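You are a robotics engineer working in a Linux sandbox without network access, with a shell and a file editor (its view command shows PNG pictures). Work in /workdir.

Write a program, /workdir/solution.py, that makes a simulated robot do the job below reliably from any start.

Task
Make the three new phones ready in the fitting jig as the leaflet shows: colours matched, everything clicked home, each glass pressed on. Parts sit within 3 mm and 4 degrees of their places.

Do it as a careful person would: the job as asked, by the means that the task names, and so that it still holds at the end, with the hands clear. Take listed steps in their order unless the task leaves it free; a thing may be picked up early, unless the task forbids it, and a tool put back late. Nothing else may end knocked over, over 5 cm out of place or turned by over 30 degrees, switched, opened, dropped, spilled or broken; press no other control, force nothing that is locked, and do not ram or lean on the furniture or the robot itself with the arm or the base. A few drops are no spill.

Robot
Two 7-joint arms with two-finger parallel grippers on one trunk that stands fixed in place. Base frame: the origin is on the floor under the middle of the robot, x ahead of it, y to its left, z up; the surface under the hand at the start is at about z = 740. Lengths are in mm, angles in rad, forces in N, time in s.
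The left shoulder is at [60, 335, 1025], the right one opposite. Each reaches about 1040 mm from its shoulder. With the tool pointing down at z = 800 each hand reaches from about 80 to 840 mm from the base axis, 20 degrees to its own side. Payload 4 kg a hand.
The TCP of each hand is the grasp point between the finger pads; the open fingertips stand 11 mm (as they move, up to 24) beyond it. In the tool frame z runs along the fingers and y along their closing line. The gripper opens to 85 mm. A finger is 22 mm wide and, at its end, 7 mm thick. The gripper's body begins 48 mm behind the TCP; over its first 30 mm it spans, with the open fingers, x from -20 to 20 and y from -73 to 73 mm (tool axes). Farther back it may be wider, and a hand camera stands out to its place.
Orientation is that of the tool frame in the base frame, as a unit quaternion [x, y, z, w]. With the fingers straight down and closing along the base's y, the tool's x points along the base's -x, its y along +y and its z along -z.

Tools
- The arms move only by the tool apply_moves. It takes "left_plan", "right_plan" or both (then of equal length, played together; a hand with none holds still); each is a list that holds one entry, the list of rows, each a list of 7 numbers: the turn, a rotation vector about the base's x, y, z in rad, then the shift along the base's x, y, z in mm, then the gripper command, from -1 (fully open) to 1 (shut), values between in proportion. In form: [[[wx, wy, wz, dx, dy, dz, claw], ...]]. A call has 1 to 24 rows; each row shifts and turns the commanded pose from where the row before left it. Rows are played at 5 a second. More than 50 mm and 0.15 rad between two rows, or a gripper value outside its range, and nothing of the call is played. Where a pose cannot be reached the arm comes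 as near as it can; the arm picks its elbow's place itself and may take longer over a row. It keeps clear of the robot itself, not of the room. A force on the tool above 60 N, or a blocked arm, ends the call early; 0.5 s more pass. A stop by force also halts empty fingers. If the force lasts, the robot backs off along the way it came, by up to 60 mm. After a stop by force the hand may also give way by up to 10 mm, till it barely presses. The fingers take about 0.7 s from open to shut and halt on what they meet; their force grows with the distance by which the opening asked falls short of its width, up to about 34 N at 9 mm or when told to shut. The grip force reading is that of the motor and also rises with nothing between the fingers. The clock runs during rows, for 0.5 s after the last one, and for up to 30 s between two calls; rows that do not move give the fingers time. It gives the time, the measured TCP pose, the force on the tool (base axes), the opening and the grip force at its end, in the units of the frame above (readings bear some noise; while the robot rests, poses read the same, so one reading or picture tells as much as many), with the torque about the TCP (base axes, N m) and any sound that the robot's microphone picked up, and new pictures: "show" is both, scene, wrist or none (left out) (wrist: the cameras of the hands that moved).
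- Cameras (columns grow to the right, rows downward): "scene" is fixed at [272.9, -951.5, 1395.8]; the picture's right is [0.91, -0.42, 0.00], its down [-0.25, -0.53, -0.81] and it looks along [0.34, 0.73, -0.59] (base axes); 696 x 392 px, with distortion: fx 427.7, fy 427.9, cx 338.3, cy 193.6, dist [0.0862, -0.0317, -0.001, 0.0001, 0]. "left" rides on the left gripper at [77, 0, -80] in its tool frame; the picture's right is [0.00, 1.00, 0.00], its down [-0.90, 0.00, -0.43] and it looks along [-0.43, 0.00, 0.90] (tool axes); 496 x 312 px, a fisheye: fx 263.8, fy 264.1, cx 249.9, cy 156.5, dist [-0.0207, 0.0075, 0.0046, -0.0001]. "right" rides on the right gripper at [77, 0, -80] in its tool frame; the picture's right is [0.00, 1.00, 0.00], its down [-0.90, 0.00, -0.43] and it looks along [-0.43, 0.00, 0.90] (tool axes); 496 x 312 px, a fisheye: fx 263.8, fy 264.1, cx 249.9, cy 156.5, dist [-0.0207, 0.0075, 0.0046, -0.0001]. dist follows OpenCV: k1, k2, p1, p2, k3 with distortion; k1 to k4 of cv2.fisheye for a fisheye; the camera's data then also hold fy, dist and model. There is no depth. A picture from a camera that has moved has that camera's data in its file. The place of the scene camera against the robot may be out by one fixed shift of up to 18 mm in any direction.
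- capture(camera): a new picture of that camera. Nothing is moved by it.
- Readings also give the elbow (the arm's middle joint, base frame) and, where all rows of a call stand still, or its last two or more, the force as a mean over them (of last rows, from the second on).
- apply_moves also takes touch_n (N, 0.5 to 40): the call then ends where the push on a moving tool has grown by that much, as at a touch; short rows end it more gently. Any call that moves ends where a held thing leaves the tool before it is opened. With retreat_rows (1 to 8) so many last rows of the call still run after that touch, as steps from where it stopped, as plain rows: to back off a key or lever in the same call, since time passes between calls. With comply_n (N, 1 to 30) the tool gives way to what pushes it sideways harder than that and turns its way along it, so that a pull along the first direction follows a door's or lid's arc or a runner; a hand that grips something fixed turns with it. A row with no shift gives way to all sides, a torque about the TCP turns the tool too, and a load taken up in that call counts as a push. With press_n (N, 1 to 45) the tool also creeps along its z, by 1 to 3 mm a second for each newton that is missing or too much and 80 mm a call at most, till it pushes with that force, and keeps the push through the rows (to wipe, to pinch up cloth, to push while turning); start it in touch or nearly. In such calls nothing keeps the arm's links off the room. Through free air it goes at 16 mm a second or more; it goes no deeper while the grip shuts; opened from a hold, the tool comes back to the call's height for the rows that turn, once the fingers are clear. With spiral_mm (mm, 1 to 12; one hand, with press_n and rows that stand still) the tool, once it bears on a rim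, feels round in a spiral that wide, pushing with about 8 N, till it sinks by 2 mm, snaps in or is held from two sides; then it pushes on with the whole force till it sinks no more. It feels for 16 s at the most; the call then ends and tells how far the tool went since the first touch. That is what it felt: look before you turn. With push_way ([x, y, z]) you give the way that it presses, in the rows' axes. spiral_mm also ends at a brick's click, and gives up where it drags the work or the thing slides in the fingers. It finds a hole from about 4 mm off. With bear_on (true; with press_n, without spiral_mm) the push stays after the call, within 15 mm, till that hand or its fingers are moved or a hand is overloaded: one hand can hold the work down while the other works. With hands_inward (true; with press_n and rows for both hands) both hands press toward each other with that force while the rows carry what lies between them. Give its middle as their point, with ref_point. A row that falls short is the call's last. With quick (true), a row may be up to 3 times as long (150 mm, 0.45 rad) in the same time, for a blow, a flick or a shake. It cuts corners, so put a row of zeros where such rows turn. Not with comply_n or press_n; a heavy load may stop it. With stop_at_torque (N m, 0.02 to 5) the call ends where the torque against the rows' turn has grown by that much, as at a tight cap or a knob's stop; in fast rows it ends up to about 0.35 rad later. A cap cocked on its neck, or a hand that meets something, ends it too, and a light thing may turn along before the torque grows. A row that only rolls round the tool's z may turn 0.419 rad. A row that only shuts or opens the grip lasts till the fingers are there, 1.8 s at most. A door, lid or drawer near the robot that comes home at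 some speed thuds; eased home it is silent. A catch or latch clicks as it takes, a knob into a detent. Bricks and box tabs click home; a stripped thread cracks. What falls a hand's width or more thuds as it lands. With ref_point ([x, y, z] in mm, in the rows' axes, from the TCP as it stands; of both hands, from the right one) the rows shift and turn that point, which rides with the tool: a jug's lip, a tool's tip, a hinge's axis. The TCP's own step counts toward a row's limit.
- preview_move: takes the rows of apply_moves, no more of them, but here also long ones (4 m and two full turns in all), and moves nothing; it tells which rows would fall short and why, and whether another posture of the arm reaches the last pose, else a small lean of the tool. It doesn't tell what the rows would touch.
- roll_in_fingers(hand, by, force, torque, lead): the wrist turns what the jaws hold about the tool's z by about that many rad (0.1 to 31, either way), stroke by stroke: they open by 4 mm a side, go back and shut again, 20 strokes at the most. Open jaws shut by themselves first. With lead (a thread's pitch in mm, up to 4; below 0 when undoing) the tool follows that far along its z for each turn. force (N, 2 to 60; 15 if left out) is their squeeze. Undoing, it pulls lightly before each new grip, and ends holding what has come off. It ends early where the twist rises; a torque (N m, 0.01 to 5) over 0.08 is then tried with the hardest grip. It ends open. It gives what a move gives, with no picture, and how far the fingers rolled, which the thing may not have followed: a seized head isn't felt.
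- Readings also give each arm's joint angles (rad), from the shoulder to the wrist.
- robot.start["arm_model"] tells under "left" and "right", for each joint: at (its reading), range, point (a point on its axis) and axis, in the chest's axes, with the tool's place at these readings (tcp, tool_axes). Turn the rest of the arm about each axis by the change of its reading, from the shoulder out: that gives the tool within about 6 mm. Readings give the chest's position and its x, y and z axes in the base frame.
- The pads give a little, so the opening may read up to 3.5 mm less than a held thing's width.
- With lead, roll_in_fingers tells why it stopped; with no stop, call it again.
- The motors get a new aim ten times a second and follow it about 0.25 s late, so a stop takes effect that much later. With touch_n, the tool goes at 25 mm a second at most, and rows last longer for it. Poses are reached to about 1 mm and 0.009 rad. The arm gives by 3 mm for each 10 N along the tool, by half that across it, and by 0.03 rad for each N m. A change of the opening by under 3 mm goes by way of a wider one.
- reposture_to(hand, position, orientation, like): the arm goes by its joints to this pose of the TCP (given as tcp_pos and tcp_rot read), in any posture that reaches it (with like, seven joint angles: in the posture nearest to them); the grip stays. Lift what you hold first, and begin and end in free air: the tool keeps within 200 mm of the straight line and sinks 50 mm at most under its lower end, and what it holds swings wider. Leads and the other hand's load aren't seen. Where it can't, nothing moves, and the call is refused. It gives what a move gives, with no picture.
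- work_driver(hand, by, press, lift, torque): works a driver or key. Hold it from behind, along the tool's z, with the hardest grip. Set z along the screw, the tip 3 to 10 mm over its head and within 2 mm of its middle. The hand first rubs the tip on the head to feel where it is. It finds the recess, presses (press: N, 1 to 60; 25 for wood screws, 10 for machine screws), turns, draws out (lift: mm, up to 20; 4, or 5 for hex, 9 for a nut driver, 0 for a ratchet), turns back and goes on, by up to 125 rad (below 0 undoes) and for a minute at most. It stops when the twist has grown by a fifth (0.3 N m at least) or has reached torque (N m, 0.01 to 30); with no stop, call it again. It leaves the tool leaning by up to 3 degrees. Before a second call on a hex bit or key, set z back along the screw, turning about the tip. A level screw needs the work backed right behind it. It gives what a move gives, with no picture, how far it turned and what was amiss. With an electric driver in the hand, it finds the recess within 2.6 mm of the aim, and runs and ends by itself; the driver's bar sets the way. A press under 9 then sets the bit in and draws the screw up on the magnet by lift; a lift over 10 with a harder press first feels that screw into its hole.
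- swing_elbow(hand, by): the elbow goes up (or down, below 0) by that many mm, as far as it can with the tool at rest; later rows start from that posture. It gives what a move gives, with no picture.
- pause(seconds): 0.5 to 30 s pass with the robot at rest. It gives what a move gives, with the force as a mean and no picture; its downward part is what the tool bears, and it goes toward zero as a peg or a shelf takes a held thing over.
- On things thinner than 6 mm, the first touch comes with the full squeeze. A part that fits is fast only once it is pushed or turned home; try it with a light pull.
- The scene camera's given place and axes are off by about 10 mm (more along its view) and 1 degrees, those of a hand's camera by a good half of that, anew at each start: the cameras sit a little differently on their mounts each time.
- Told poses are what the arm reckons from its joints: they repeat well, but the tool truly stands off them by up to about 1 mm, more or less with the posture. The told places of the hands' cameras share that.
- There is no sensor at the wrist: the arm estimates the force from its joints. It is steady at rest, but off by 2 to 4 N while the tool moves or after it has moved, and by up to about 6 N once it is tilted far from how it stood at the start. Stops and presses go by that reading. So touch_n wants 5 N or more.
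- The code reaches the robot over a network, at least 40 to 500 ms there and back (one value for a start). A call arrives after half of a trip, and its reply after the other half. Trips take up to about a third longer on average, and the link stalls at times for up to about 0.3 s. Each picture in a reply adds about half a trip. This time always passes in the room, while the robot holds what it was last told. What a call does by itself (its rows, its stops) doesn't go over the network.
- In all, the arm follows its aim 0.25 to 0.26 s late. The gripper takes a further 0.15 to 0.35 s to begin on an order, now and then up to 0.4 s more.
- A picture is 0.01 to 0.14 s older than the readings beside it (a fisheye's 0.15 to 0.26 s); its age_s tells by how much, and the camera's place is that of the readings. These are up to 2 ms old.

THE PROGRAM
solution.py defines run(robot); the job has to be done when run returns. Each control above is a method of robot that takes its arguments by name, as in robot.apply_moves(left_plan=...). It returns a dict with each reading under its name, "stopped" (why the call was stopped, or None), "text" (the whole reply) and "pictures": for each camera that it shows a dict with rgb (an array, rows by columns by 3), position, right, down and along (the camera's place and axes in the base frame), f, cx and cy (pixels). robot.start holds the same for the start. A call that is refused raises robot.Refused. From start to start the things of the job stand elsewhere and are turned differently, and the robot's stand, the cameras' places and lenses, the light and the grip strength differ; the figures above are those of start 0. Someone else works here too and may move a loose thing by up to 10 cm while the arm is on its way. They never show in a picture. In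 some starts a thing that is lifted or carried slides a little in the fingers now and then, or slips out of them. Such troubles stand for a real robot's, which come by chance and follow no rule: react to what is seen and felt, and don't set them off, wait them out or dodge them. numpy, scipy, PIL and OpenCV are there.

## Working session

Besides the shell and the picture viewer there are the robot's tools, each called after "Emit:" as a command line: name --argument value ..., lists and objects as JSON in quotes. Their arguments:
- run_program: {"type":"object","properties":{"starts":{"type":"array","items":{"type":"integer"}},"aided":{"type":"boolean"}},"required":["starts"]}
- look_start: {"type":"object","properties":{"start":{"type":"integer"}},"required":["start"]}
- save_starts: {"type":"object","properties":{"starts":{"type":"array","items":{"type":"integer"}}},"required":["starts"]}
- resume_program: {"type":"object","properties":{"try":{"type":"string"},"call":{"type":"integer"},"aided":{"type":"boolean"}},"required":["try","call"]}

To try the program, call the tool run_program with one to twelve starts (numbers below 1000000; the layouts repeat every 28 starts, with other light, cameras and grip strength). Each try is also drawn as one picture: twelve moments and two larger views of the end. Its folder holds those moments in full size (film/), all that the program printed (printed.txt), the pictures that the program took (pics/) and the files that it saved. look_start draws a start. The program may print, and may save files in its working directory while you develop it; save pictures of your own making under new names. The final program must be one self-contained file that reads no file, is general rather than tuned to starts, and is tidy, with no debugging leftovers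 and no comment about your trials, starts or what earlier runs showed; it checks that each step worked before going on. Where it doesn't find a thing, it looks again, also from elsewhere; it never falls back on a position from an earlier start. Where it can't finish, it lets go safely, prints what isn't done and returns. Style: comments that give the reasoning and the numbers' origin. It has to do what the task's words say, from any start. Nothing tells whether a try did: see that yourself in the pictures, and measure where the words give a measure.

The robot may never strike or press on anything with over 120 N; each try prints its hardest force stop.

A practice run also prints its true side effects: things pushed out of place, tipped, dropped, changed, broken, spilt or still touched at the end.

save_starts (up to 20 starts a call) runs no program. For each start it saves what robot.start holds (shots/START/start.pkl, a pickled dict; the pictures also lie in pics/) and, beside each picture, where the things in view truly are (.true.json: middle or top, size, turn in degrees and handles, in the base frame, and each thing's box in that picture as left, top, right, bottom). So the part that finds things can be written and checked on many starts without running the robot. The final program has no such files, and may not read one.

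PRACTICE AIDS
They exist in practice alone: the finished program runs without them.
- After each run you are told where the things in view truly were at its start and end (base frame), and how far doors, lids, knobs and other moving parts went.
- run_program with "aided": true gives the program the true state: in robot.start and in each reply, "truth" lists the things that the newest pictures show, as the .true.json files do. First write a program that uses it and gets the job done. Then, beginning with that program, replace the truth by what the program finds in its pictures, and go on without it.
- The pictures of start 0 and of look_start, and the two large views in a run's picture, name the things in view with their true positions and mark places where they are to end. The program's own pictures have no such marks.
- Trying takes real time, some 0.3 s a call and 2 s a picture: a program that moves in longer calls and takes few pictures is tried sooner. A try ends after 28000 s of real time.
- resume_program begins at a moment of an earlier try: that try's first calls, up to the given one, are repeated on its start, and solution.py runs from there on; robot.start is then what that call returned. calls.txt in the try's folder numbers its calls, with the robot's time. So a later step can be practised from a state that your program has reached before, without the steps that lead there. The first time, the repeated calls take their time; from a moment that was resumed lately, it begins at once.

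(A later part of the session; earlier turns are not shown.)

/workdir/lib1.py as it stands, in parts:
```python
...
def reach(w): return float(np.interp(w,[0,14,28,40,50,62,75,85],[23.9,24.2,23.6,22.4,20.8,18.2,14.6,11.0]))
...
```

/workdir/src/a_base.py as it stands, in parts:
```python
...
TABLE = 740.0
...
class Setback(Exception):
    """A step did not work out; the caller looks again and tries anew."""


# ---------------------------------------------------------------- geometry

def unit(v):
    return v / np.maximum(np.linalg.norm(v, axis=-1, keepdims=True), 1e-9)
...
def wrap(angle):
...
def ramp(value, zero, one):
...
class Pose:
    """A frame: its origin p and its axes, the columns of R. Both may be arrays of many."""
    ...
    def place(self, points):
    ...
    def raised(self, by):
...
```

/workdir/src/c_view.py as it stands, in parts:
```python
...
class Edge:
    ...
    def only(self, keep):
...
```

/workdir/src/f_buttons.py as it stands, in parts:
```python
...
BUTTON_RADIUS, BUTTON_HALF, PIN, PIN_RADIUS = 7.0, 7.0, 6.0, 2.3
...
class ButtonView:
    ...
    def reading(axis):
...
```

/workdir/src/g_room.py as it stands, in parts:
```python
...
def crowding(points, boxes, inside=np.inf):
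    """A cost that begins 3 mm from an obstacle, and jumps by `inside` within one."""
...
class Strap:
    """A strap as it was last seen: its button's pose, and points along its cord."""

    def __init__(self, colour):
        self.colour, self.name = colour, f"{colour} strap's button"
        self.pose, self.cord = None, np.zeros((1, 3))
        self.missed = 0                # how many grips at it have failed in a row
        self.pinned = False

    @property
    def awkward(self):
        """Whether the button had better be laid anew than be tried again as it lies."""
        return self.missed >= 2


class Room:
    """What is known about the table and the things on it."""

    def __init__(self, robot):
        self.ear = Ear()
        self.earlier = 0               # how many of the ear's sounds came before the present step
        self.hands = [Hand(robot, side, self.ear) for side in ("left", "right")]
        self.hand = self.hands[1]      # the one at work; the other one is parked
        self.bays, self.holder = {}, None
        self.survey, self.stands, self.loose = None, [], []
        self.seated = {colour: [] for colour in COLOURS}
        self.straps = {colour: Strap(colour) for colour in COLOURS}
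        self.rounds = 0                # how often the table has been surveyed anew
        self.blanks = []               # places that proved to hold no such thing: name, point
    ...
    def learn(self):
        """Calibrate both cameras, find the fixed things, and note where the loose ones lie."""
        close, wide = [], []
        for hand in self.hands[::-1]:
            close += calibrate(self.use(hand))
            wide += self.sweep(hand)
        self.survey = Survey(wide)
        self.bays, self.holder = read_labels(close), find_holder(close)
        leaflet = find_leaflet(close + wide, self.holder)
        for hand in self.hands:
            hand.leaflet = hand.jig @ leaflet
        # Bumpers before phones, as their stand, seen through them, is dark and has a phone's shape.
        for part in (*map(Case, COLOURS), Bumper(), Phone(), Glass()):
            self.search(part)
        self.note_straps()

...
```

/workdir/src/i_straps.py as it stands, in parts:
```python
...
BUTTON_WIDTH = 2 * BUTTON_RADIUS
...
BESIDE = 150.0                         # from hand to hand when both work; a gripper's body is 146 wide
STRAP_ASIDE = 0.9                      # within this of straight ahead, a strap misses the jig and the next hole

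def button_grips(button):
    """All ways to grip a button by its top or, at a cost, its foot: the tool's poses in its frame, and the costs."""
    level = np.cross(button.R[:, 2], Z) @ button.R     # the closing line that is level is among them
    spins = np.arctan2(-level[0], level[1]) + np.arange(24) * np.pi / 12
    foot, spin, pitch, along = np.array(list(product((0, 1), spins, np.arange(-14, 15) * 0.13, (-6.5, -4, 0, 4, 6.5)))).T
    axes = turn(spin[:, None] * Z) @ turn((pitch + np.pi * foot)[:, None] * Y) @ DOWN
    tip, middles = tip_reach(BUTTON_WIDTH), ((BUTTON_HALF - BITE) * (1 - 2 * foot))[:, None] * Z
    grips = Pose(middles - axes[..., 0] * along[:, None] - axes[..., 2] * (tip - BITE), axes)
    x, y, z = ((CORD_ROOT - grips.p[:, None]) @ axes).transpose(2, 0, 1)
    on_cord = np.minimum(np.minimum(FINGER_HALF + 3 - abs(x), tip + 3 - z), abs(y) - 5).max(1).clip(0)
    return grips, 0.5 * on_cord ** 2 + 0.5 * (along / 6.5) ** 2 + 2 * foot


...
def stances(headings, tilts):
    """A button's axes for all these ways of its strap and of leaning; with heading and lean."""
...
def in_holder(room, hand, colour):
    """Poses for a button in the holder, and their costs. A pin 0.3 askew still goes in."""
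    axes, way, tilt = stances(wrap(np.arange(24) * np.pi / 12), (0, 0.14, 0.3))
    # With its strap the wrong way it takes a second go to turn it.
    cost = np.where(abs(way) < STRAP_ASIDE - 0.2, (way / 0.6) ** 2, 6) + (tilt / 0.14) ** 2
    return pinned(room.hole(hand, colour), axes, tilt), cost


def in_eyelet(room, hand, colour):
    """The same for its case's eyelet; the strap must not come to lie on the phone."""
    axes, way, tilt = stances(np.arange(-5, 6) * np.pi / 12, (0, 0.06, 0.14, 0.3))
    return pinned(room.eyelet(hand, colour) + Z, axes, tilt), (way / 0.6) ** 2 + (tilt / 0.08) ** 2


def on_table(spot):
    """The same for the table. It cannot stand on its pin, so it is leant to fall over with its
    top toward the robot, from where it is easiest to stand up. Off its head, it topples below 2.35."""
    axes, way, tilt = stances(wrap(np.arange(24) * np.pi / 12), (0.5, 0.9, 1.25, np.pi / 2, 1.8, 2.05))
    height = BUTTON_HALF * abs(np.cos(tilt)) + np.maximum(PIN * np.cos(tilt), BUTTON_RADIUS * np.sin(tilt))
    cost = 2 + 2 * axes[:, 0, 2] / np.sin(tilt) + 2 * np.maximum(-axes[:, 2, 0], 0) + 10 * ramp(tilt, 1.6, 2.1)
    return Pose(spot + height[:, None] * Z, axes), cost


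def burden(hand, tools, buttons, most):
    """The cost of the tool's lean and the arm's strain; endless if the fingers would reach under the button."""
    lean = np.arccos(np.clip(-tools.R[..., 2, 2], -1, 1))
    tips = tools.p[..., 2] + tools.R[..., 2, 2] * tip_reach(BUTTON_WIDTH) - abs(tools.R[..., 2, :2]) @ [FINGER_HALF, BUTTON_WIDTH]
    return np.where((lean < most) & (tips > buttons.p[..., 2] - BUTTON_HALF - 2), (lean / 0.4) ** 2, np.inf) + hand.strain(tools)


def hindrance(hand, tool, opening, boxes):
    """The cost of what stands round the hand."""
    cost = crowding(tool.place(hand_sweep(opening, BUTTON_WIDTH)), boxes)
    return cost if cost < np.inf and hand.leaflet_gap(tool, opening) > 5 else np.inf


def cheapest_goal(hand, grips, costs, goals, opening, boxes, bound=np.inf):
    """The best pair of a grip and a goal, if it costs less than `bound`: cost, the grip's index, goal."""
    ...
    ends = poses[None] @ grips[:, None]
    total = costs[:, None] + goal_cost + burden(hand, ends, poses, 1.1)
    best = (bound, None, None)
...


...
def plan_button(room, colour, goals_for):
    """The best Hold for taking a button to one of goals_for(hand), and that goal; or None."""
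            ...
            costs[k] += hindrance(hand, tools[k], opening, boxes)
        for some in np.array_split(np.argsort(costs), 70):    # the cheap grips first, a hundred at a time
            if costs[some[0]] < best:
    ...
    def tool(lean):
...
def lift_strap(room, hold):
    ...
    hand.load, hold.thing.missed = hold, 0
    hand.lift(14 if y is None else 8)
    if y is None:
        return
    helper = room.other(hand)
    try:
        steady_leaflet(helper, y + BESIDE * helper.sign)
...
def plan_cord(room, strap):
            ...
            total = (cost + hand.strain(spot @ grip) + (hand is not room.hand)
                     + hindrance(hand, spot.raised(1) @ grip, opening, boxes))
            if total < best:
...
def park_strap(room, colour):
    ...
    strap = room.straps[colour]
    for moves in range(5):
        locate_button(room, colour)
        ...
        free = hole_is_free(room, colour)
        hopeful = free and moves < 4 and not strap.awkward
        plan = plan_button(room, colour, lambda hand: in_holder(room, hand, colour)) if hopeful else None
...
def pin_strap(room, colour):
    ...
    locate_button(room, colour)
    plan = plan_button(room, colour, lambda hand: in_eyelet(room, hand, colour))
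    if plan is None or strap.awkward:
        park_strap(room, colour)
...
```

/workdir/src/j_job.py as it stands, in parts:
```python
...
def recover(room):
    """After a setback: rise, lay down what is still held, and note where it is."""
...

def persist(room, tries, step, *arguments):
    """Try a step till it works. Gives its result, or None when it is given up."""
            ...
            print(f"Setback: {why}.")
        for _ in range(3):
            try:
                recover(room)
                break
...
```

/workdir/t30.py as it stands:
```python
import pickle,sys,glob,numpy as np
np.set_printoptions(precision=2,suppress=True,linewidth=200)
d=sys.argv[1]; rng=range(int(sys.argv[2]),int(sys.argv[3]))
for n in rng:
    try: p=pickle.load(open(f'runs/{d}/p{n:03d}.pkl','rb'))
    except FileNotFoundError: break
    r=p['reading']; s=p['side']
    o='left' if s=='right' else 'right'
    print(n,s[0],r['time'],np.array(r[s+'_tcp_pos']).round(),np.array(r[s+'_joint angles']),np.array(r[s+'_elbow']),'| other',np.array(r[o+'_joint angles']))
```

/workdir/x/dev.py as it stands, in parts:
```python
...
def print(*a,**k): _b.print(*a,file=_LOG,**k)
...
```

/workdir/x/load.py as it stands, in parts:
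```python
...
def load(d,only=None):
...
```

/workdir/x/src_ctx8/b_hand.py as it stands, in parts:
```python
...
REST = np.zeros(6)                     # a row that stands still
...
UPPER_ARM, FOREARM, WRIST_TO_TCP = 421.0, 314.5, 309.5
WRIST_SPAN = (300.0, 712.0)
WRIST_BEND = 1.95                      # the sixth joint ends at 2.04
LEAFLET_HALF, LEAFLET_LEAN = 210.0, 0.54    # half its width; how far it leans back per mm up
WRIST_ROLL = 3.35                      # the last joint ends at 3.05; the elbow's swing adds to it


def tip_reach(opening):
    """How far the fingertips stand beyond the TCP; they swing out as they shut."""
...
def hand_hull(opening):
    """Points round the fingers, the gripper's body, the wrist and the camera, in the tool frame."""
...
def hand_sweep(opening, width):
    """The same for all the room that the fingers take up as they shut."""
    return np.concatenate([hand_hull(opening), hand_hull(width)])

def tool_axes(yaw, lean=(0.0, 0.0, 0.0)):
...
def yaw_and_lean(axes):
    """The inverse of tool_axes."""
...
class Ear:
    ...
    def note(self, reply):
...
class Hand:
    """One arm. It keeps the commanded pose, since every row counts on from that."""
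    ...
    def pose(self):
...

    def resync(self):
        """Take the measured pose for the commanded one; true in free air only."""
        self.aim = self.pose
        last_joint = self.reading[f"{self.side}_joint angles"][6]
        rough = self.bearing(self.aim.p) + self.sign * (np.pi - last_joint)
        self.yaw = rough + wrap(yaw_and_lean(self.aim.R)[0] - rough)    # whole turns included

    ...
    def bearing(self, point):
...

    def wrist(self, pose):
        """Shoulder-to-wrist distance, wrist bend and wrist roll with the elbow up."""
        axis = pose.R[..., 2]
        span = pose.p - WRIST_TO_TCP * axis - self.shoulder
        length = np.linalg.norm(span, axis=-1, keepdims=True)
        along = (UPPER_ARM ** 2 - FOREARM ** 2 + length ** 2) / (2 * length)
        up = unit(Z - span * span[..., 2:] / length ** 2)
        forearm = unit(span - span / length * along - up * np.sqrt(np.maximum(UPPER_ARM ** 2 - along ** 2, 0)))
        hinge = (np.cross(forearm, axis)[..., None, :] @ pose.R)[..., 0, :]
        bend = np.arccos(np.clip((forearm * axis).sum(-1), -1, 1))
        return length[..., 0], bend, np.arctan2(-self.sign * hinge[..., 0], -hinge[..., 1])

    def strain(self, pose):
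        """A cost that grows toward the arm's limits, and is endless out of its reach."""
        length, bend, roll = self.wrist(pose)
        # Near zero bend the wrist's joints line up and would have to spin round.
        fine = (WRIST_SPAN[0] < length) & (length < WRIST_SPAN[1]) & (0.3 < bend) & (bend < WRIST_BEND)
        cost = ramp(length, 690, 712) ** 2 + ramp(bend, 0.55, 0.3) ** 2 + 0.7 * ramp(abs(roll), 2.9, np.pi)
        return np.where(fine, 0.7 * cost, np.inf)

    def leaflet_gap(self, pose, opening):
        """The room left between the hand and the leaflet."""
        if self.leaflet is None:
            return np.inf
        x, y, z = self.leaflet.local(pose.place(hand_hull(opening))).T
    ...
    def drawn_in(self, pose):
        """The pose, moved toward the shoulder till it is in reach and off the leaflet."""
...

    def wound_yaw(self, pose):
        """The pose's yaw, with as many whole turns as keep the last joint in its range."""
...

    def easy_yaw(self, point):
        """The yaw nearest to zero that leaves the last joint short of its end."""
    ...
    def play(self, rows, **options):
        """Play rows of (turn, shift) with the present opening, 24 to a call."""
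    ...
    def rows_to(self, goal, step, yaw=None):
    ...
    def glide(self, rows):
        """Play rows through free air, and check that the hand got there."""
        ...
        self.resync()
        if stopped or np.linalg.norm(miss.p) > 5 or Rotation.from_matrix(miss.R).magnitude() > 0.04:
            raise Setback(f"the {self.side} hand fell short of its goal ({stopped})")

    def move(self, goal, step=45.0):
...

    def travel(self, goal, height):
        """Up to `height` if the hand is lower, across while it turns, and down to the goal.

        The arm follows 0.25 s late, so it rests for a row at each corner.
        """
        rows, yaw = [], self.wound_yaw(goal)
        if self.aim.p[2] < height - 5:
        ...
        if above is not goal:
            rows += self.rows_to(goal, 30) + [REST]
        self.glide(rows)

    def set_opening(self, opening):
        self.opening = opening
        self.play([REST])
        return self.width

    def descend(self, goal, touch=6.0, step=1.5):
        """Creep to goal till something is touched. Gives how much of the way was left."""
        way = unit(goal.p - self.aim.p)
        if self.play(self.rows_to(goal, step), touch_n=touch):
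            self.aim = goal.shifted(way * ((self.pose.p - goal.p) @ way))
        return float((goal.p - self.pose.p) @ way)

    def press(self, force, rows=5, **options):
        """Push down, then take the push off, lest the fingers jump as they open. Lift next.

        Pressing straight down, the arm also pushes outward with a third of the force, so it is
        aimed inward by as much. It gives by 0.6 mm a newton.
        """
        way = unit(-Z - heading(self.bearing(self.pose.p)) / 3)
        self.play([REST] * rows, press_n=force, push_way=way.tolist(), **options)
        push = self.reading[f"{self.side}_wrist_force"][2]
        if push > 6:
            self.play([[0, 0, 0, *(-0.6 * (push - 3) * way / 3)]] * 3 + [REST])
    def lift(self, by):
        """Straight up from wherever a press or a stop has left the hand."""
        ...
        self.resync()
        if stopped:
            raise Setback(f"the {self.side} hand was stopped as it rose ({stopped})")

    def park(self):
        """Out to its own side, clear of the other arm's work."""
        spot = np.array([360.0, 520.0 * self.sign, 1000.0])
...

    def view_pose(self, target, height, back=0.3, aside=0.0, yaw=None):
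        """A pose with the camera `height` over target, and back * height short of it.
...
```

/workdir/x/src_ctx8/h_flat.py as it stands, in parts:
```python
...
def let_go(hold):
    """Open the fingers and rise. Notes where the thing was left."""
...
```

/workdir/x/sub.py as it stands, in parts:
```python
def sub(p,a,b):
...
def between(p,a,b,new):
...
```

```bash
cd /workdir && grep -n -A12 "cord plan left \[692" runs/028_start130/log.txt | cut -c1-330; grep -n -A4 "cord plan left \[697" runs/028_start130/log.txt | cut -c1-330;  grep -h -B2 "fell short of its goal (None)" runs/028_start130/log.txt runs/028_start129/log.txt | cut -c1-260; python3 t30.py 028_start130 64 74 | cut -c1-110
```

```text
65:   cord plan left [692.   66.2 777.9] y-90.0 t180.0
66-      >> l t 569.6 [691.9  65.9 775.8] ['TOUCH']
67-      >> l t 574.9 [689.8  65.5 777.1] ['stops so far: 1', 'stopped in row 5 (left hand): the arm was blocked (hand on something outside); the commanded pose is now the measured one']
68-Setback: the left hand fell short of its goal (stopped in row 5 (left hand): the arm was blocked (hand on something outside); the commanded pose is now the measured one).
69-      >> l t 576.1 [689.9  65.5 777.1] ['stops so far: 1']
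70-      >> l t 577.7 [690.   65.7 777.1] ['stops so far: 2', 'stopped in row 5 (left hand): the arm was blocked (hand on something outside); the commanded pose is now the measured one']
71-Setback while letting go: the left hand fell short of its goal (stopped in row 5 (left hand): the arm was blocked (hand on something outside); the commanded pose is now the measured one).
72-      >> l t 579.0 [690.1  65.7 777.2] ['stops so far: 2']
73-      >> l t 580.6 [690.1  65.8 777.2] ['stops so far: 3', 'stopped in row 5 (left hand): the arm was blocked (hand on something outside); the commanded pose is now the measured one']
74-Setback while letting go: the left hand fell short of its goal (stopped in row 5 (left hand): the arm was blocked (hand on something outside); the commanded pose is now the measured one).
75-      >> l t 581.9 [690.2  65.8 777.2] ['stops so far: 3']
76-      >> l t 583.5 [690.1  66.  777.2] ['stops so far: 4', 'stopped in row 5 (left hand): the arm was blocked (hand on something outside); the commanded pose is now the measured one']
77-Setback while letting go: the left hand fell short of its goal (stopped in row 5 (left hand): the arm was blocked (hand on something outside); the commanded pose is now the measured one).
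104:   cord plan left [697.9  66.9 777.9] y-150.0 t180.0
105-      >> l t 628.6 [747.8  57.3 879.2] ['stops so far: 4']
106-      >> l t 630.9 [697.9  66.4 798.3] ['stops so far: 4']
107-      >> l t 635.4 [697.8  66.6 775.8] ['stops so far: 4', 'TOUCH']
108-      >> l t 636.4 [697.8  66.2 777. ] ['stops so far: 4']
      >> l t 4644.3 [784.4  60.  836.1] ['stops so far: 5']
      >> l t 4651.8 [771.3  42.4 825.3] ['left hand out of reach, approached as far as the arm can: row 2 (row 2: joint 7 at its end (1 is at the shoulder); short by 1.0 mm and 0.105 rad)', 'stops so far: 5']
Setback: the left hand fell short of its goal (None).
--
      >> l t 4670.1 [783.   55.1 836.3] ['stops so far: 5']
      >> l t 4676.6 [760.7  43.4 826. ] ['left hand out of reach, approached as far as the arm can: row 1 (row 1: joint 7 at its end (1 is at the shoulder); short by 1.0 mm and 0.122 rad)', 'stops so far: 5']
Setback: the left hand fell short of its goal (None).
--
   took left w56.9 pitch 0 tool yaw -0 phone [712.  234.8 751. ] y0.1 t0.0 | true-est [ 0.   0.2 -0.2] yaw 0 tilt 0
   p97 in hand [ 0.2 -0.6  0. ] [-0.  -0.1  3. ] | true-est [-0.5  0.6 -0.5] yaw 0 tilt 0
Setback: the left hand fell short of its goal (None).
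64 l 551.6 [759. 119. 829.] [ 0.14  1.16 -0.52  0.7   0.5   1.21  2.66] [ 440.9  283.  1196. ] | other [-0.47 
65 l 553.5 [754. -10. 837.] [ 0.35  1.21 -0.49  0.55  0.51  1.2   2.52] [ 430.9  200.2 1175. ] | other [-0.47 
66 l 555.1 [785.  61. 836.] [ 0.24  1.22 -0.5   0.53  0.5   1.21  2.65] [ 445.1  241.9 1172.1] | other [-0.47 
67 l 559.2 [747.  53. 879.] [ 0.22  1.07 -0.51  0.74  0.49  1.16  2.56] [ 419.9  254.  1229. ] | other [-0.47 
68 l 589.7 [770. 114. 829.] [ 0.18  1.19 -0.45  0.59  0.42  1.25  2.72] [ 444.9  266.9 1183. ] | other [-0.47 
69 l 591.5 [753.  -9. 837.] [ 0.37  1.2  -0.41  0.55  0.44  1.2   2.55] [ 427.   194.  1178.9] | other [-0.47 
70 l 593.0 [784.  60. 836.] [ 0.25  1.21 -0.43  0.55  0.43  1.19  2.66] [ 441.1  238.  1176.8] | other [-0.47 
71 l 603.0 [762.  53. 790.] [ 0.09  1.28 -0.31  0.62 -0.24  1.12  0.34] [ 461.   298.9 1149. ] | other [-0.47 
72 l 619.2 [774. 112. 837.] [ 0.14  1.13 -0.48  0.75  0.47  1.1   2.66] [ 436.1  282.9 1207. ] | other [-0.47 
73 l 621.0 [754.  -9. 836.] [ 0.36  1.22 -0.46  0.53  0.47  1.21  2.54] [ 430.1  197.1 1174. ] | other [-0.47 
```

```bash
cd /workdir && grep -v "stops so far" runs/028_start129/log.txt | grep -B6 -A12 "fell short of its goal (None)" | cut -c1-200; cp -r src x/src_ctx9; cat x/mock.py | head -60; cat t22.py; cat t29.py | head -40
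```

```text
   p93 misfit 0.3 goal [572.2  34.8 753.5] y0.1 t0.0 phone [572.   34.7 753.5] y0.3 t0.0 | true-est [0.  0.3 0.3] yaw 0 tilt 0
== phone -> blue t=790.7 pic 94
   p94 find True phone [712.1 235.7 751. ] y0.0 t0.0 | true-est [-0.1 -0.7 -0.2] yaw 0 tilt 0
   stereo phone [712.3 235.3 751. ] y-0.3 t0.0 | true-est [-0.3 -0.3 -0.2] yaw 0 tilt 0
   took left w56.9 pitch 0 tool yaw -0 phone [712.  234.8 751. ] y0.1 t0.0 | true-est [ 0.   0.2 -0.2] yaw 0 tilt 0
   p97 in hand [ 0.2 -0.6  0. ] [-0.  -0.1  3. ] | true-est [-0.5  0.6 -0.5] yaw 0 tilt 0
Setback: the left hand fell short of its goal (None).
   release [574.2 -50.7 767.2] y0.3 t0.7 F [-8.9, 28.0, 17.1] w22.6->71.0 joints 1
== phone -> blue t=814.8 pic 98
   p98 find True phone [574.1 -65.6 753.5] y0.3 t0.0 | true-est [-1.1  0.6  1.3] yaw 0 tilt 0
   stereo phone [573.9 -65.6 753.5] y0.3 t0.0 | true-est [-0.9  0.6  1.3] yaw 0 tilt 0
   took left w57.3 pitch 0 tool yaw -1 phone [575.2 -65.2 753.6] y-0.4 t0.0 | true-est [-2.2  0.2  1.3] yaw 0 tilt 0
   p101 in hand [-1.9 -0.4  2.1] [-0.6  1.9  9.8] | true-est [-0.5 -0.2 -0.4] yaw 1 tilt 0
      >> l t 835.0 [574.6 -64.3 774.2] ['TOUCH']
   touch err [0.4 0.5 2.1] rot [-0.6 -2.1  2.1] F [0.4, -0.1, 2.7]
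      >> l t 836.7 [574.4 -64.3 772.9] ['heard: snap']
      press 22.0 {} moved [-0.1  0.  -1.2] F [1.3, -0.4, 8.3]
   release [572.8 -64.7 754.3] y0.1 t0.5 F [1.3, -0.4, 8.3] w57.3->71.0 joints 2
   p102 misfit 0.4 goal [572.3 -65.2 753.5] y0.1 t0.0 phone [572.6 -64.9 753.5] y0.2 t0.0 | true-est [-0.6 -0.1  0.3] yaw 0 tilt 0
# a robot that echoes its commands, for catching slips of the pen offline
class Mock:
    Refused=type('Refused',(Exception,),{})
    def __init__(self,H,V): self.H,self.V=H,V; self.r={**H['left'].reading,'text':'','stopped':None}; self.pic=V[-1].picture; self.n=0
    def apply_moves(self,**k):
        for s in('left','right'):
            if s+'_plan' in k:
                p=np.array(self.r[s+'_tcp_pos'],float); R=Rotation.from_quat(self.r[s+'_tcp_rot'])
                for row in k[s+'_plan'][0]:
                    assert np.linalg.norm(row[:3])<=0.15 and np.linalg.norm(row[3:6])<=50,row
                    p=p+row[3:6]; R=Rotation.from_rotvec(row[:3])*R
                self.r={**self.r,s+'_tcp_pos':p,s+'_tcp_rot':R.as_quat(),s+'_gripper_width':(1-row[6])*42.5}
                h=self.H[s]; w=h.wrist(Pose(p,R.as_matrix()))
                q=list(self.r[s+'_joint angles']); q[6]=np.pi-h.sign*(h.yaw-h.bearing(p)); self.r[s+'_joint angles']=q
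                print('   move',s,p,'lean %.2f yaw %.2f'%(angle_between(R.as_matrix()[:,2],-Z),h.yaw),'wrist',np.round(w,2).tolist(),{a:b for a,b in k.items() if 'plan' not in a})
        return self.r
    def capture(self,camera): return {**self.r,'pictures':{camera:self.pic}}
def mocked(d):
    H,V=load(d); room=room_of(H,V); m=Mock(H,V)
    for h in room.hands: h.robot=m; h.reading=m.r; h.ear=room.ear; h.resync()
    return room,V,m
exec(open('x/load.py').read()); exec(open('x/mock.py').read())
for d in ('runs/021_start75','runs/021_start57','runs/021_start62'):
    room,V,m=mocked(d); room.note_straps()
    print(d,'leaflet',room.hand.leaflet.p,[(c,snag(room,s),[h.side for h in takers(room,s)]) for c,s in room.straps.items()])
    for c,s in room.straps.items():
        if snag(room,s) is None: continue
        t=min((t for v in V[:24] for t in v.truth if t['name']=='strap button'),key=lambda t:flat_distance(s.cord,t['centre']).min())
        k=min((k for k in range(len(V)-2) if all('views_round' in v.by for v in V[k:k+3]) and flat_distance(V[k+2].camera.p,t['centre'])<90))
        s.pose,sc=find_button(V[k:k+3],c,np.array(t['centre'],float),75); print(c,t['centre'],s.pose.p,sc)
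        s.cord=np.concatenate([s.pose.p[None],*(p for _,p in room.strap_patches(Survey(V[k:k+3]),c,s.pose.p,(100,100))[:2])]); print('snag',snag(room,s),room.hand.leaflet.local(s.cord)[:,0].max())
        plan=plan_button(room,c,lambda hand:in_holder(room,hand,c)) or plan_button(room,c,lambda hand:on_table(spare_spot(room,s)))
        if plan is None: print('no plan'); continue
        h=room.use(plan[0].hand); h.travel(plan[0].tool,CARRY); lift_strap(room,plan[0]); release_button(room,plan[0]); print(plan[0].opening)
        break
room.seated['pink']=list(parts_for('pink')); m.pic=V[-1].picture
review_glass(room,'pink'); print(faults(room)); mend_joints(room,'pink')
room.search(Bumper()); th=room.loose[-1]; room.hand.reading=m.r; look_aside(th,room.hand.look())
# planner on recorded hard cases
import sys; exec(open('t26.py').read().split("if __name__")[0])
cache_={}
for name in sys.argv[1:]:
    c=pickle.load(open(f'x/btn/{name}.pkl','rb'))
    if c['dir'] not in cache_:
        cache_.clear(); H,V=load(c['dir']); room=room_of(H,V[:24])
        if c['n']<100:
            for part in [Case(k) for k in COLOURS]: room.search(part)
        cache_[c['dir']]=H,V,room
    H,V,room=cache_[c['dir']]; W=V[c['n']:c['n']+3]; col=c['colour']; room.hand=W[0].hand
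    for k in COLOURS: room.straps[k]=Strap(k)
    strap=room.straps[col]; P,s=find_button(W,col,np.array([*c['near'],750]),75); strap.pose=P
    patches=room.strap_patches(Survey(W),col,P.p,(100,100)); strap.cord=np.concatenate([P.p[None],*(p for _,p in patches[:2])])
    lean=lambda p:np.degrees(angle_between(p.R[:,2],-Z)); out=[]
    for how,g in (('hole',lambda h:in_holder(room,h,col)),('table',lambda h:on_table(np.array([420,-140,740.])))):
        t0=time.time(); plan=plan_button(room,col,g)
        if plan:
            h=plan[0]; cc=cord_in_way(strap,h.tool[None],h.opening)[0]
            out.append('%s %s op%d pick %.0f put %.0f gt %.0f cord %.0f low %.1f'%(how,h.hand.side[0],h.opening,lean(h.tool),lean(plan[1]@h.grip),np.degrees(plan[1].tilt),(cc/0.3)**.5,h.tool.place(hand_hull(h.opening))[:,2].min()))
        else: out.append(how+' none')
        out[-1]+=' %.1fs'%(time.time()-t0)
        if plan: break
    print(name,'%.2f t%.0f'%(s,np.degrees(P.tilt)),' | '.join(out),'  WAS',' '.join(a[:26] for a in c['after'] if a.startswith(('Setback','took','plan','no'))),flush=True)
```

```bash
cd /workdir && cat > /tmp/e2.py <<'EOF'
import sys; sys.path.insert(0,'x')
from sub import sub, between
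B='src/b_hand.py'
sub('src/a_base.py','''    """A step did not work out; the caller looks again and tries anew."""
''','''    """A step did not work out; the caller looks again and tries anew."""


class FellShort(Setback):
    """A hand did not get to its goal, though nothing stopped it."""
''')
sub(B,'''LEAFLET_HALF, LEAFLET_LEAN = 210.0, 0.54    # half its width; how far it leans back per mm up
WRIST_ROLL = 3.35                      # the last joint ends at 3.05; the elbow's swing adds to it
''','''WRIST_ROLL = 3.35                      # the last joint ends at 3.05; the elbow's swing adds to it
POSTURE = [-0.6, 0.45, -0.3, 1.5, 0.1, 1.2, 2.8]    # either arm's joints at its side: elbow up, hand down
LEAFLET_HALF, LEAFLET_LEAN = 210.0, 0.54            # half its width; how far it leans back per mm up
''')
sub(B,'''    return np.concatenate([hand_hull(opening), hand_hull(width)])''','''    return np.concatenate([hand_hull(stage) for stage in (opening, (opening + width) / 2, width)])''')
sub(B,'''    def resync(self):
        """Take the measured pose for the commanded one; true in free air only."""
        self.aim = self.pose
        last_joint = self.reading[f"{self.side}_joint angles"][6]
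        rough = self.bearing(self.aim.p) + self.sign * (np.pi - last_joint)
''','''    @property
    def force(self):
        return np.array(self.reading[f"{self.side}_wrist_force"], float)

    @property
    def joints(self):
        return self.reading[f"{self.side}_joint angles"]

    @property
    def tangled(self):
        """Whether the shoulder or the wrist has flipped over, into a posture that soon runs into a joint's end."""
        _, shoulder, swivel, _, twist, bend, _ = self.joints
        return shoulder < 0 or abs(swivel) > 1.8 or abs(twist) > 2.7 or bend < 0

    def resync(self):
        """Take the measured pose for the commanded one; true in free air only."""
        self.aim = self.pose
        rough = self.middle_yaw(self.aim) - self.sign * self.joints[6]
''')
between(B,'''    def wrist(self, pose):''','''    def leaflet_gap''','''    def wrist(self, pose):
        """With the elbow up: the distance from shoulder to wrist, and the wrist's bend, roll and twist."""
        axis = pose.R[..., 2]
        span = pose.p - WRIST_TO_TCP * axis - self.shoulder
        length = np.linalg.norm(span, axis=-1, keepdims=True)
        along = (UPPER_ARM ** 2 - FOREARM ** 2 + length ** 2) / (2 * length)
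        up = unit(Z - span * span[..., 2:] / length ** 2)
        forearm = unit(span - span / length * along - up * np.sqrt(np.maximum(UPPER_ARM ** 2 - along ** 2, 0)))
        hinge = unit(np.cross(forearm, axis))
        bend, twist = (np.arccos(np.clip((a * b).sum(-1), -1, 1))
                       for a, b in ((forearm, axis), (hinge, unit(np.cross(Z, span)))))
        x, y, _ = np.moveaxis((hinge[..., None, :] @ pose.R)[..., 0, :], -1, 0)
        return length[..., 0], bend, np.arctan2(-self.sign * x, -y), twist

    def strain(self, pose):
        """A cost that grows toward the arm's limits, and is endless out of its reach."""
        length, bend, roll, twist = self.wrist(pose)
        # Near zero bend the wrist's joints line up and would have to spin round; past it they flip.
        fine = (WRIST_SPAN[0] < length) & (length < WRIST_SPAN[1]) & (0.3 < bend) & (bend < WRIST_BEND) & (twist < 2.3)
        cost = (ramp(length, 690, 712) ** 2 + ramp(bend, 0.55, 0.3) ** 2 + 0.7 * ramp(abs(roll), 2.9, np.pi)
                + 4 * ramp(twist, 1.3, 2.3))
        return np.where(fine, 0.7 * cost, np.inf)

''')
between(B,'''    def wound_yaw(self, pose):''','''    def easy_yaw''','''    def middle_yaw(self, pose):
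        """The yaw at which, in that place and with that lean, the last joint is in the middle of its range."""
        middle = self.bearing(pose.p) + self.sign * np.pi
        return middle + wrap(yaw_and_lean(pose.R)[0] + self.sign * self.wrist(pose)[2] - middle)

    def wound_yaw(self, pose):
        """The pose's yaw, with as many whole turns as keep the last joint in its range."""
        yaw, middle = yaw_and_lean(pose.R)[0], self.middle_yaw(pose)
        return yaw if abs(yaw - middle) < WRIST_ROLL else middle + wrap(yaw - middle)

''')
sub(B,'''        if stopped or np.linalg.norm(miss.p) > 5 or Rotation.from_matrix(miss.R).magnitude() > 0.04:
            raise Setback(f"the {self.side} hand fell short of its goal ({stopped})")
''','''        if stopped:
            raise Setback(f"the {self.side} hand was stopped on its way ({stopped})")
        if np.linalg.norm(miss.p) > 5 or Rotation.from_matrix(miss.R).magnitude() > 0.04:
            raise FellShort(f"the {self.side} hand fell short of its goal")
''')
sub(B,'''    def travel(self, goal, height):
        """Up to `height` if the hand is lower, across while it turns, and down to the goal.

        The arm follows 0.25 s late, so it rests for a row at each corner.
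        """
''','''    def route(self, goal, height):
        """Rows that go up to `height` if the hand is lower, across while it turns, and down to the goal.

        The arm follows 0.25 s late, so it rests for a row at each corner.
        """
''')
sub(B,'''            rows += self.rows_to(goal, 30) + [REST]
        self.glide(rows)
''','''            rows += self.rows_to(goal, 30) + [REST]
        return rows

    def travel(self, goal, height):
        """Take that route; where a joint comes to its end on it, once more from a fresh posture."""
        if self.tangled:
            self.untangle()
        try:
            self.glide(self.route(goal, height))
        except FellShort:
            self.untangle()
            self.glide(self.route(goal, height))

    def untangle(self):
        """Rise well clear, and go to the side by the joints, into the usual posture."""
        if abs(self.joints[6]) > 2.9:      # with the last joint at its end the hand could hardly rise
            self.play([[*(-0.1 * np.sign(self.joints[6]) * self.sign * self.pose.R[:, 2]), 0, 0, 0]] * 3)
            self.resync()
        if self.aim.p[2] < 930:
            self.play(self.rows_to(self.drawn_in(self.aim.raised(940 - self.aim.p[2])), 30) + [REST])
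        self.reading = self.ear.note(self.robot.reposture_to(
            hand=self.side, position=self.parked.p.tolist(), like=POSTURE,
            orientation=Rotation.from_matrix(self.parked.R).as_quat().tolist()))
        self.resync()
''')
sub(B,'''        push = self.reading[f"{self.side}_wrist_force"][2]''','''        push = self.force[2]''')
between(B,'''    def park(self):''','''    def view_pose''','''    @property
    def parked(self):
        """Out to its own side, clear of the other arm's work, and so far out that the upper arm is not upright."""
        spot = np.array([450.0, 600.0 * self.sign, 1000.0])
        return Pose(spot, tool_axes(self.easy_yaw(spot)))

    def park(self):
        if np.linalg.norm(self.aim.p - self.parked.p) > 10:
            self.travel(self.parked, 900.0)

''')
sub('src/g_room.py','''        close, wide = [], []
        for hand in self.hands[::-1]:''','''        close, wide = [], []
        for hand in self.hands:
            hand.untangle()
        for hand in self.hands[::-1]:''')
S='src/i_straps.py'
sub(S,'(-6.5, -4, 0, 4, 6.5)))).T','(-8.5, -6.5, -4, 0, 4, 6.5, 8.5)))).T')
sub(S,'''    """Poses for a button in the holder, and their costs. A pin 0.3 askew still goes in."""
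    axes, way, tilt = stances(wrap(np.arange(24) * np.pi / 12), (0, 0.14, 0.3))''','''    """Poses for a button in the holder, and their costs. A pin 0.14 askew still slides in."""
    axes, way, tilt = stances(wrap(np.arange(24) * np.pi / 12), (0, 0.14))''')
sub(S,'(0, 0.06, 0.14, 0.3))','(0, 0.06, 0.14))')
between(S,'''def on_table(spot):''','''def burden''','''def on_table(spot):
    """The same for the table: propped on its pin and its rim if may be, with the strap not under it.

    The next grip then leans with the button, best to the side or away from the robot. Off its
    head a button topples below 2.35.
    """
    axes, way, tilt = stances(wrap(np.arange(24) * np.pi / 12), (PROPPED, 1.25, np.pi / 2, 1.8, 2.05))
    height = BUTTON_HALF * abs(np.cos(tilt)) + np.maximum(PIN * np.cos(tilt) + PIN_RADIUS * np.sin(tilt),
                                                          BUTTON_RADIUS * np.sin(tilt))
    cost = (2 * np.maximum(-axes[:, 0, 2], 0) + 8 * np.maximum(-axes[:, 2, 0], 0)
            + 20 * (tilt > LYING) + 10 * ramp(tilt, 1.6, 2.1))
    return Pose(spot + height[:, None] * Z, axes), cost


''')
sub(S,'''STRAP_ASIDE = 0.9 ''','''PROPPED, LYING = 0.9, 1.2              # a button's tilt on its pin and rim; beyond the second it is on its side
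STRAP_ASIDE = 0.9 ''')
sub(S,'''def hindrance(hand, tool, opening, boxes):
    """The cost of what stands round the hand."""
    cost = crowding(tool.place(hand_sweep(opening, BUTTON_WIDTH)), boxes)''','''def hindrance(hand, tool, opening, boxes, width=BUTTON_WIDTH):
    """The cost of what stands round the hand."""
    cost = crowding(tool.place(hand_sweep(opening, width)), boxes)''')
sub(S,'hindrance(hand, spot.raised(1) @ grip, opening, boxes))','hindrance(hand, spot.raised(1) @ grip, opening, boxes, 0.0))')
sub(S,'burden(hand, ends, poses, 1.1)','burden(hand, ends, poses, 0.95)')
sub(S,'np.array_split(np.argsort(costs), 70)','np.array_split(np.argsort(costs), 100)')
sub(S,'''    hand.lift(14 if y is None else 8)
    if y is None:''','''    hand.lift(14 if y is None else 8)
    if hand.force[2] < -18:            # held fast, those 8 mm alone would make 27 N
        let_go(hold)
        raise Setback(f"the fingers had caught something fixed with the {hold.thing.colour} strap")
    if y is None:''')
sub(S,'''    for moves in range(5):''','''    for moves in range(8):''')
sub(S,'hopeful = free and moves < 4 and not strap.awkward','hopeful = free and moves < 7 and strap.pose.tilt < LYING and not strap.awkward')
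sub(S,'''    plan = plan_button(room, colour, lambda hand: in_eyelet(room, hand, colour))
    if plan is None or strap.awkward:''','''    hopeful = strap.pose.tilt < LYING and not strap.awkward
    plan = plan_button(room, colour, lambda hand: in_eyelet(room, hand, colour)) if hopeful else None
    if plan is None:''')
J='src/j_job.py'
sub(J,'''def persist(room, tries, step, *arguments):''','''def set_down(room):
    """The last resort: lower what is still held where it is, and let go."""
    hand = room.hand
    if hand.load is not None:
        hand.resync()
        hand.descend(hand.aim.raised(TABLE - hand.aim.p[2]), step=4.0)
        let_go(hand.load)


def persist(room, tries, step, *arguments):''')
sub(J,'''        for _ in range(3):
            try:
                recover(room)''','''        for remedy in (recover, recover, set_down):
            try:
                remedy(room)''')
EOF
python3 /tmp/e2.py && python3 build.py && cat x/load.py && cat > t31.py <<'EOF'
exec(open('x/load.py').read())
import glob
np.set_printoptions(precision=2,suppress=True)
worst=[]
for d in ('runs/028_start112','runs/028_start130','runs/028_start129'):
    for f in sorted(glob.glob(d+'/p*.pkl')):
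        p=pickle.load(open(f,'rb')); r=p['reading']
        class Rb: start=r
        h=Hand(Rb,p['side'],None); w=h.wrist(h.pose); q=h.joints
        err=h.yaw-(h.middle_yaw(h.pose)-h.sign*q[6])
        if abs(q[4])>1.2 or abs(err)>0.75 or h.tangled: print(f[5:],np.array(q),np.array(w),'err %.2f'%err,h.tangled,h.strain(h.pose))
EOF
python3 t31.py | tail -40
```

```text
import glob,pickle,os,sys,time
exec(''.join(open(f).read() for f in sorted(glob.glob('/workdir/src/[a-z]_*.py'))))
np.set_printoptions(precision=1,suppress=True,linewidth=170)
class _R: pass
def load(d,only=None):
    D=[pickle.load(open(f,'rb')) for f in sorted(glob.glob(d+'/p[0-9]*.pkl'))]
    H={};V=[]
    for n,x in enumerate(D):
        s=x['side']
        if s not in H:
            r=_R(); r.start=x['reading']; h=H[s]=Hand(r,s,Ear())
            last=[y for y in D if y['side']==s][-1]
            h.mount,h.white=last['mount'],last['white']; h.jig=last['jig'] and Pose(*last['jig'])
            if h.jig: h.leaflet=Pose.level(h.jig.p[0]+195,h.jig.p[1],TABLE)
        H[s].reading=x['reading']; v=View(x['pic'],H[s]); v.tag=x['tag']; v.truth=x['truth'] or []; v.by=x['by']; v.n=n; v.time=x['reading']['time']; V.append(v)
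    return H,V
RUNS=sorted(glob.glob('/workdir/runs/01[23]_start*'))
def bgr(v,gain=1.0): return np.clip(v.picture['rgb'][:,:,::-1]*(gain*140/v.hand.white[::-1]),0,255).astype(np.uint8).copy()
def tile(ims,cols,out='/workdir/v/m.png'):
    h=max(i.shape[0] for i in ims); w=max(i.shape[1] for i in ims); rows=(len(ims)+cols-1)//cols
    M=np.zeros((rows*h,cols*w,3),np.uint8)
    for k,i in enumerate(ims):
        if i.ndim==2: i=cv2.cvtColor(i.astype(np.uint8),cv2.COLOR_GRAY2BGR)
        M[k//cols*h:k//cols*h+i.shape[0],k%cols*w:k%cols*w+i.shape[1]]=i
    cv2.imwrite(out,M)
def crop(v,p,half=40,scale=3,pts=(),gain=1.0,text=None):
    c=v.project(np.array(p,float)); im=bgr(v,gain)
    M=np.array([[-scale,0,scale*(half+c[0])],[0,-scale,scale*(half+c[1])]],float)
    n=int(2*half*scale); o=cv2.warpAffine(im,M,(n,n),flags=cv2.INTER_CUBIC)
    for P,col in pts:
        uv=P if P.shape[-1]==2 else v.project(P)
        for u in uv@M[:,:2].T+M[:,2]: cv2.circle(o,(int(u[0]*8),int(u[1]*8)),6,col,-1,cv2.LINE_AA,3)
    if text: cv2.putText(o,text,(2,12),0,0.42,(0,255,255),1)
    return o
def mosaic(V,step=1.5,z=745):
    G=level_grid([590,-60,z],310,640,step); best=np.full(G.shape[:2],1e9); out=np.zeros(G.shape,np.uint8)
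    for v in V:
        uv=v.project(G); d=np.linalg.norm(G-v.camera.p,axis=-1); d[sample(v.clear,uv)<0.99]=1e9
        m=d<best; out[m]=sample(bgr(v),uv)[m]; best=np.minimum(best,d)
    return out[::-1,::-1].copy()
def room_of(H,V):
    room=Room.__new__(Room); room.hands=[H['left'],H['right']]; room.hand=H['left']; room.ear=Ear(); room.earlier=0; room.rounds=0
    room.stands,room.loose,room.blanks=[],[],[]; room.straps={c:Strap(c) for c in COLOURS}; room.seated={c:[] for c in COLOURS}
    cal=[v for v in V if 'calibrate' in v.by]; sv=[v for v in V if v.tag=='survey' or 'sweep' in v.by][:10]
    room.survey=Survey(sv); room.bays=dict(zip(COLOURS,BAYS)); room.holder=find_holder(cal); l=find_leaflet(cal+sv,room.holder)
    for h in room.hands: h.leaflet=h.jig@l
    return room
028_start130/p347.pkl [-0.05  1.14 -1.24  1.5   1.1   1.3   1.82] [537.84   0.87   2.6    0.  ] err -0.78 False 0.0
028_start130/p370.pkl [-0.23  1.13 -1.35  1.77  1.17  1.28  1.71] [468.4    0.71   2.67   0.  ] err -0.96 False 0.0
028_start130/p371.pkl [ 0.1   1.19 -1.3   1.49  1.15  1.35  1.65] [541.66   0.88   2.44   0.  ] err -0.80 False 0.0
028_start130/p372.pkl [-0.06  1.19 -1.32  1.5   1.17  1.36  1.79] [537.75   0.87   2.6    0.  ] err -0.81 False 0.0
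028_start130/p373.pkl [-0.35  1.09 -1.38  1.97  1.18  1.24  1.64] [411.18   0.61   2.7    0.01] err -1.06 False 0.0
028_start130/p374.pkl [-0.02  1.13 -1.33  1.74  1.16  1.28  1.54] [476.72   0.73   2.48   0.01] err -0.94 False 0.0
028_start130/p375.pkl [-0.19  1.14 -1.35  1.74  1.18  1.3   1.69] [475.61   0.73   2.63   0.  ] err -0.94 False 0.0
028_start130/p380.pkl [ 0.15  1.11 -0.66  1.22  1.24  0.71  1.71] [605.04   0.44   2.18   0.4 ] err -0.46 False 0.14213611
028_start130/p399.pkl [-0.2   1.03 -1.21  1.77  1.07  1.17  1.78] [468.6    0.72   2.67   0.  ] err -0.89 False 0.0
028_start130/p401.pkl [-0.03  1.1  -1.18  1.51  1.06  1.25  1.84] [535.65   0.85   2.59   0.  ] err -0.75 False 0.0
028_start130/p402.pkl [-0.26  0.97 -1.24  1.95  1.07  1.09  1.68] [416.26   0.62   2.65   0.  ] err -0.98 False 0.0
028_start130/p403.pkl [ 0.09  1.04 -1.18  1.7   1.04  1.17  1.57] [488.59   0.76   2.41   0.  ] err -0.84 False 0.0
028_start130/p404.pkl [-0.09  1.04 -1.19  1.71  1.05  1.17  1.73] [483.67   0.75   2.58   0.  ] err -0.85 False 0.0
028_start130/p410.pkl [-0.21  1.05 -1.24  1.77  1.09  1.19  1.76] [468.51   0.72   2.66   0.  ] err -0.90 False 0.0
028_start130/p411.pkl [ 0.12  1.12 -1.2   1.5   1.07  1.28  1.69] [540.27   0.87   2.44   0.  ] err -0.75 False 0.0
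028_start130/p412.pkl [-0.04  1.12 -1.2   1.51  1.07  1.27  1.84] [537.4    0.86   2.6    0.01] err -0.76 False 0.0
028_start130/p414.pkl [-0.27  1.03 -1.27  1.9   1.11  1.16  1.7 ] [431.93   0.65   2.68   0.01] err -0.97 False 0.0
028_start130/p415.pkl [ 0.06  1.08 -1.22  1.65  1.08  1.23  1.61] [500.63   0.78   2.45   0.  ] err -0.84 False 0.0
028_start130/p416.pkl [-0.1   1.08 -1.23  1.65  1.08  1.23  1.77] [500.18   0.78   2.61   0.  ] err -0.84 False 0.0
028_start130/p417.pkl [-0.28  1.03 -1.27  1.89  1.1   1.16  1.71] [432.95   0.65   2.69   0.  ] err -0.97 False 0.0
028_start130/p418.pkl [ 0.06  1.08 -1.22  1.65  1.08  1.23  1.61] [502.6    0.79   2.45   0.  ] err -0.83 False 0.0
028_start130/p419.pkl [-0.11  1.09 -1.23  1.65  1.09  1.23  1.76] [499.47   0.77   2.61   0.  ] err -0.85 False 0.0
028_start130/p425.pkl [-0.16  0.95 -1.09  1.77  0.97  1.06  1.84] [466.98   0.71   2.66   0.  ] err -0.82 False 0.0
028_start130/p433.pkl [-0.19  1.01 -1.19  1.77  1.05  1.14  1.79] [466.93   0.71   2.67   0.  ] err -0.87 False 0.0
028_start130/p437.pkl [-0.18  1.   -1.17  1.77  1.03  1.13  1.81] [468.46   0.72   2.67   0.  ] err -0.86 False 0.0
028_start130/p440.pkl [-0.19  1.   -1.15  1.76  1.02  1.12  1.82] [471.39   0.72   2.67   0.  ] err -0.85 False 0.0
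028_start130/p443.pkl [ 0.49  0.76 -0.56  2.04  1.38  0.77  0.82] [394.18   0.44   1.04   1.06] err -0.22 False 0.14459646
028_start130/p444.pkl [ 0.43  1.14  0.48  0.71  2.66 -1.22 -0.1 ] [693.96   1.18   2.85   0.02] err -2.96 True 0.022663902
028_start130/p445.pkl [ 0.58  1.18  0.48  0.59  2.67 -1.19 -0.3 ] [707.27   1.17   2.68   0.01] err -2.98 True 0.43152213
028_start130/p446.pkl [ 0.47  1.19  0.49  0.57  2.64 -1.21 -0.2 ] [709.05   1.17   2.78   0.01] err -2.98 True 0.5250633
028_start130/p447.pkl [ 0.64  1.34  1.48  0.79  1.67 -1.46  0.15] [684.74   1.07   2.86   0.02] err -2.70 True 0.0
028_start130/p448.pkl [ 0.74  1.36  1.48  0.61  1.71 -1.45 -0.13] [706.95   1.16   2.66   0.02] err -2.79 True 0.4152824
028_start130/p449.pkl [ 0.62  1.37  1.49  0.57  1.67 -1.48 -0.04] [710.91   1.19   2.78   0.01] err -2.83 True 0.6322806
028_start130/p450.pkl [ 0.89  1.31  1.51  1.1   1.84 -1.64  0.21] [635.9    1.15   2.73   0.  ] err -2.52 True 0.0
028_start130/p451.pkl [ 0.92  1.33  1.49  0.85  1.8  -1.67 -0.07] [678.24   1.28   2.6    0.  ] err -2.67 True 0.0
028_start129/p064.pkl [-0.16  0.92 -1.09  1.83  0.97  1.03  1.8 ] [450.04   0.68   2.64   0.  ] err 0.84 False 0.0
028_start129/p070.pkl [ 0.21  0.96 -0.59  1.55  0.3   0.36  0.98] [529.07   0.47   1.87   0.83] err 0.90 False 0.07181513
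028_start129/p080.pkl [-0.52  0.87 -1.01  1.77  0.87  1.01  2.59] [466.56   0.73  -2.94   0.01] err -0.75 False 0.08702624
028_start129/p182.pkl [-0.11  0.85 -0.97  1.84  0.87  0.94  1.89] [449.12   0.68   2.64   0.  ] err 0.76 False 0.0
028_start129/p185.pkl [-0.09  0.84 -0.96  1.84  0.87  0.94  1.87] [448.12   0.68   2.62   0.  ] err 0.76 False 0.0
```

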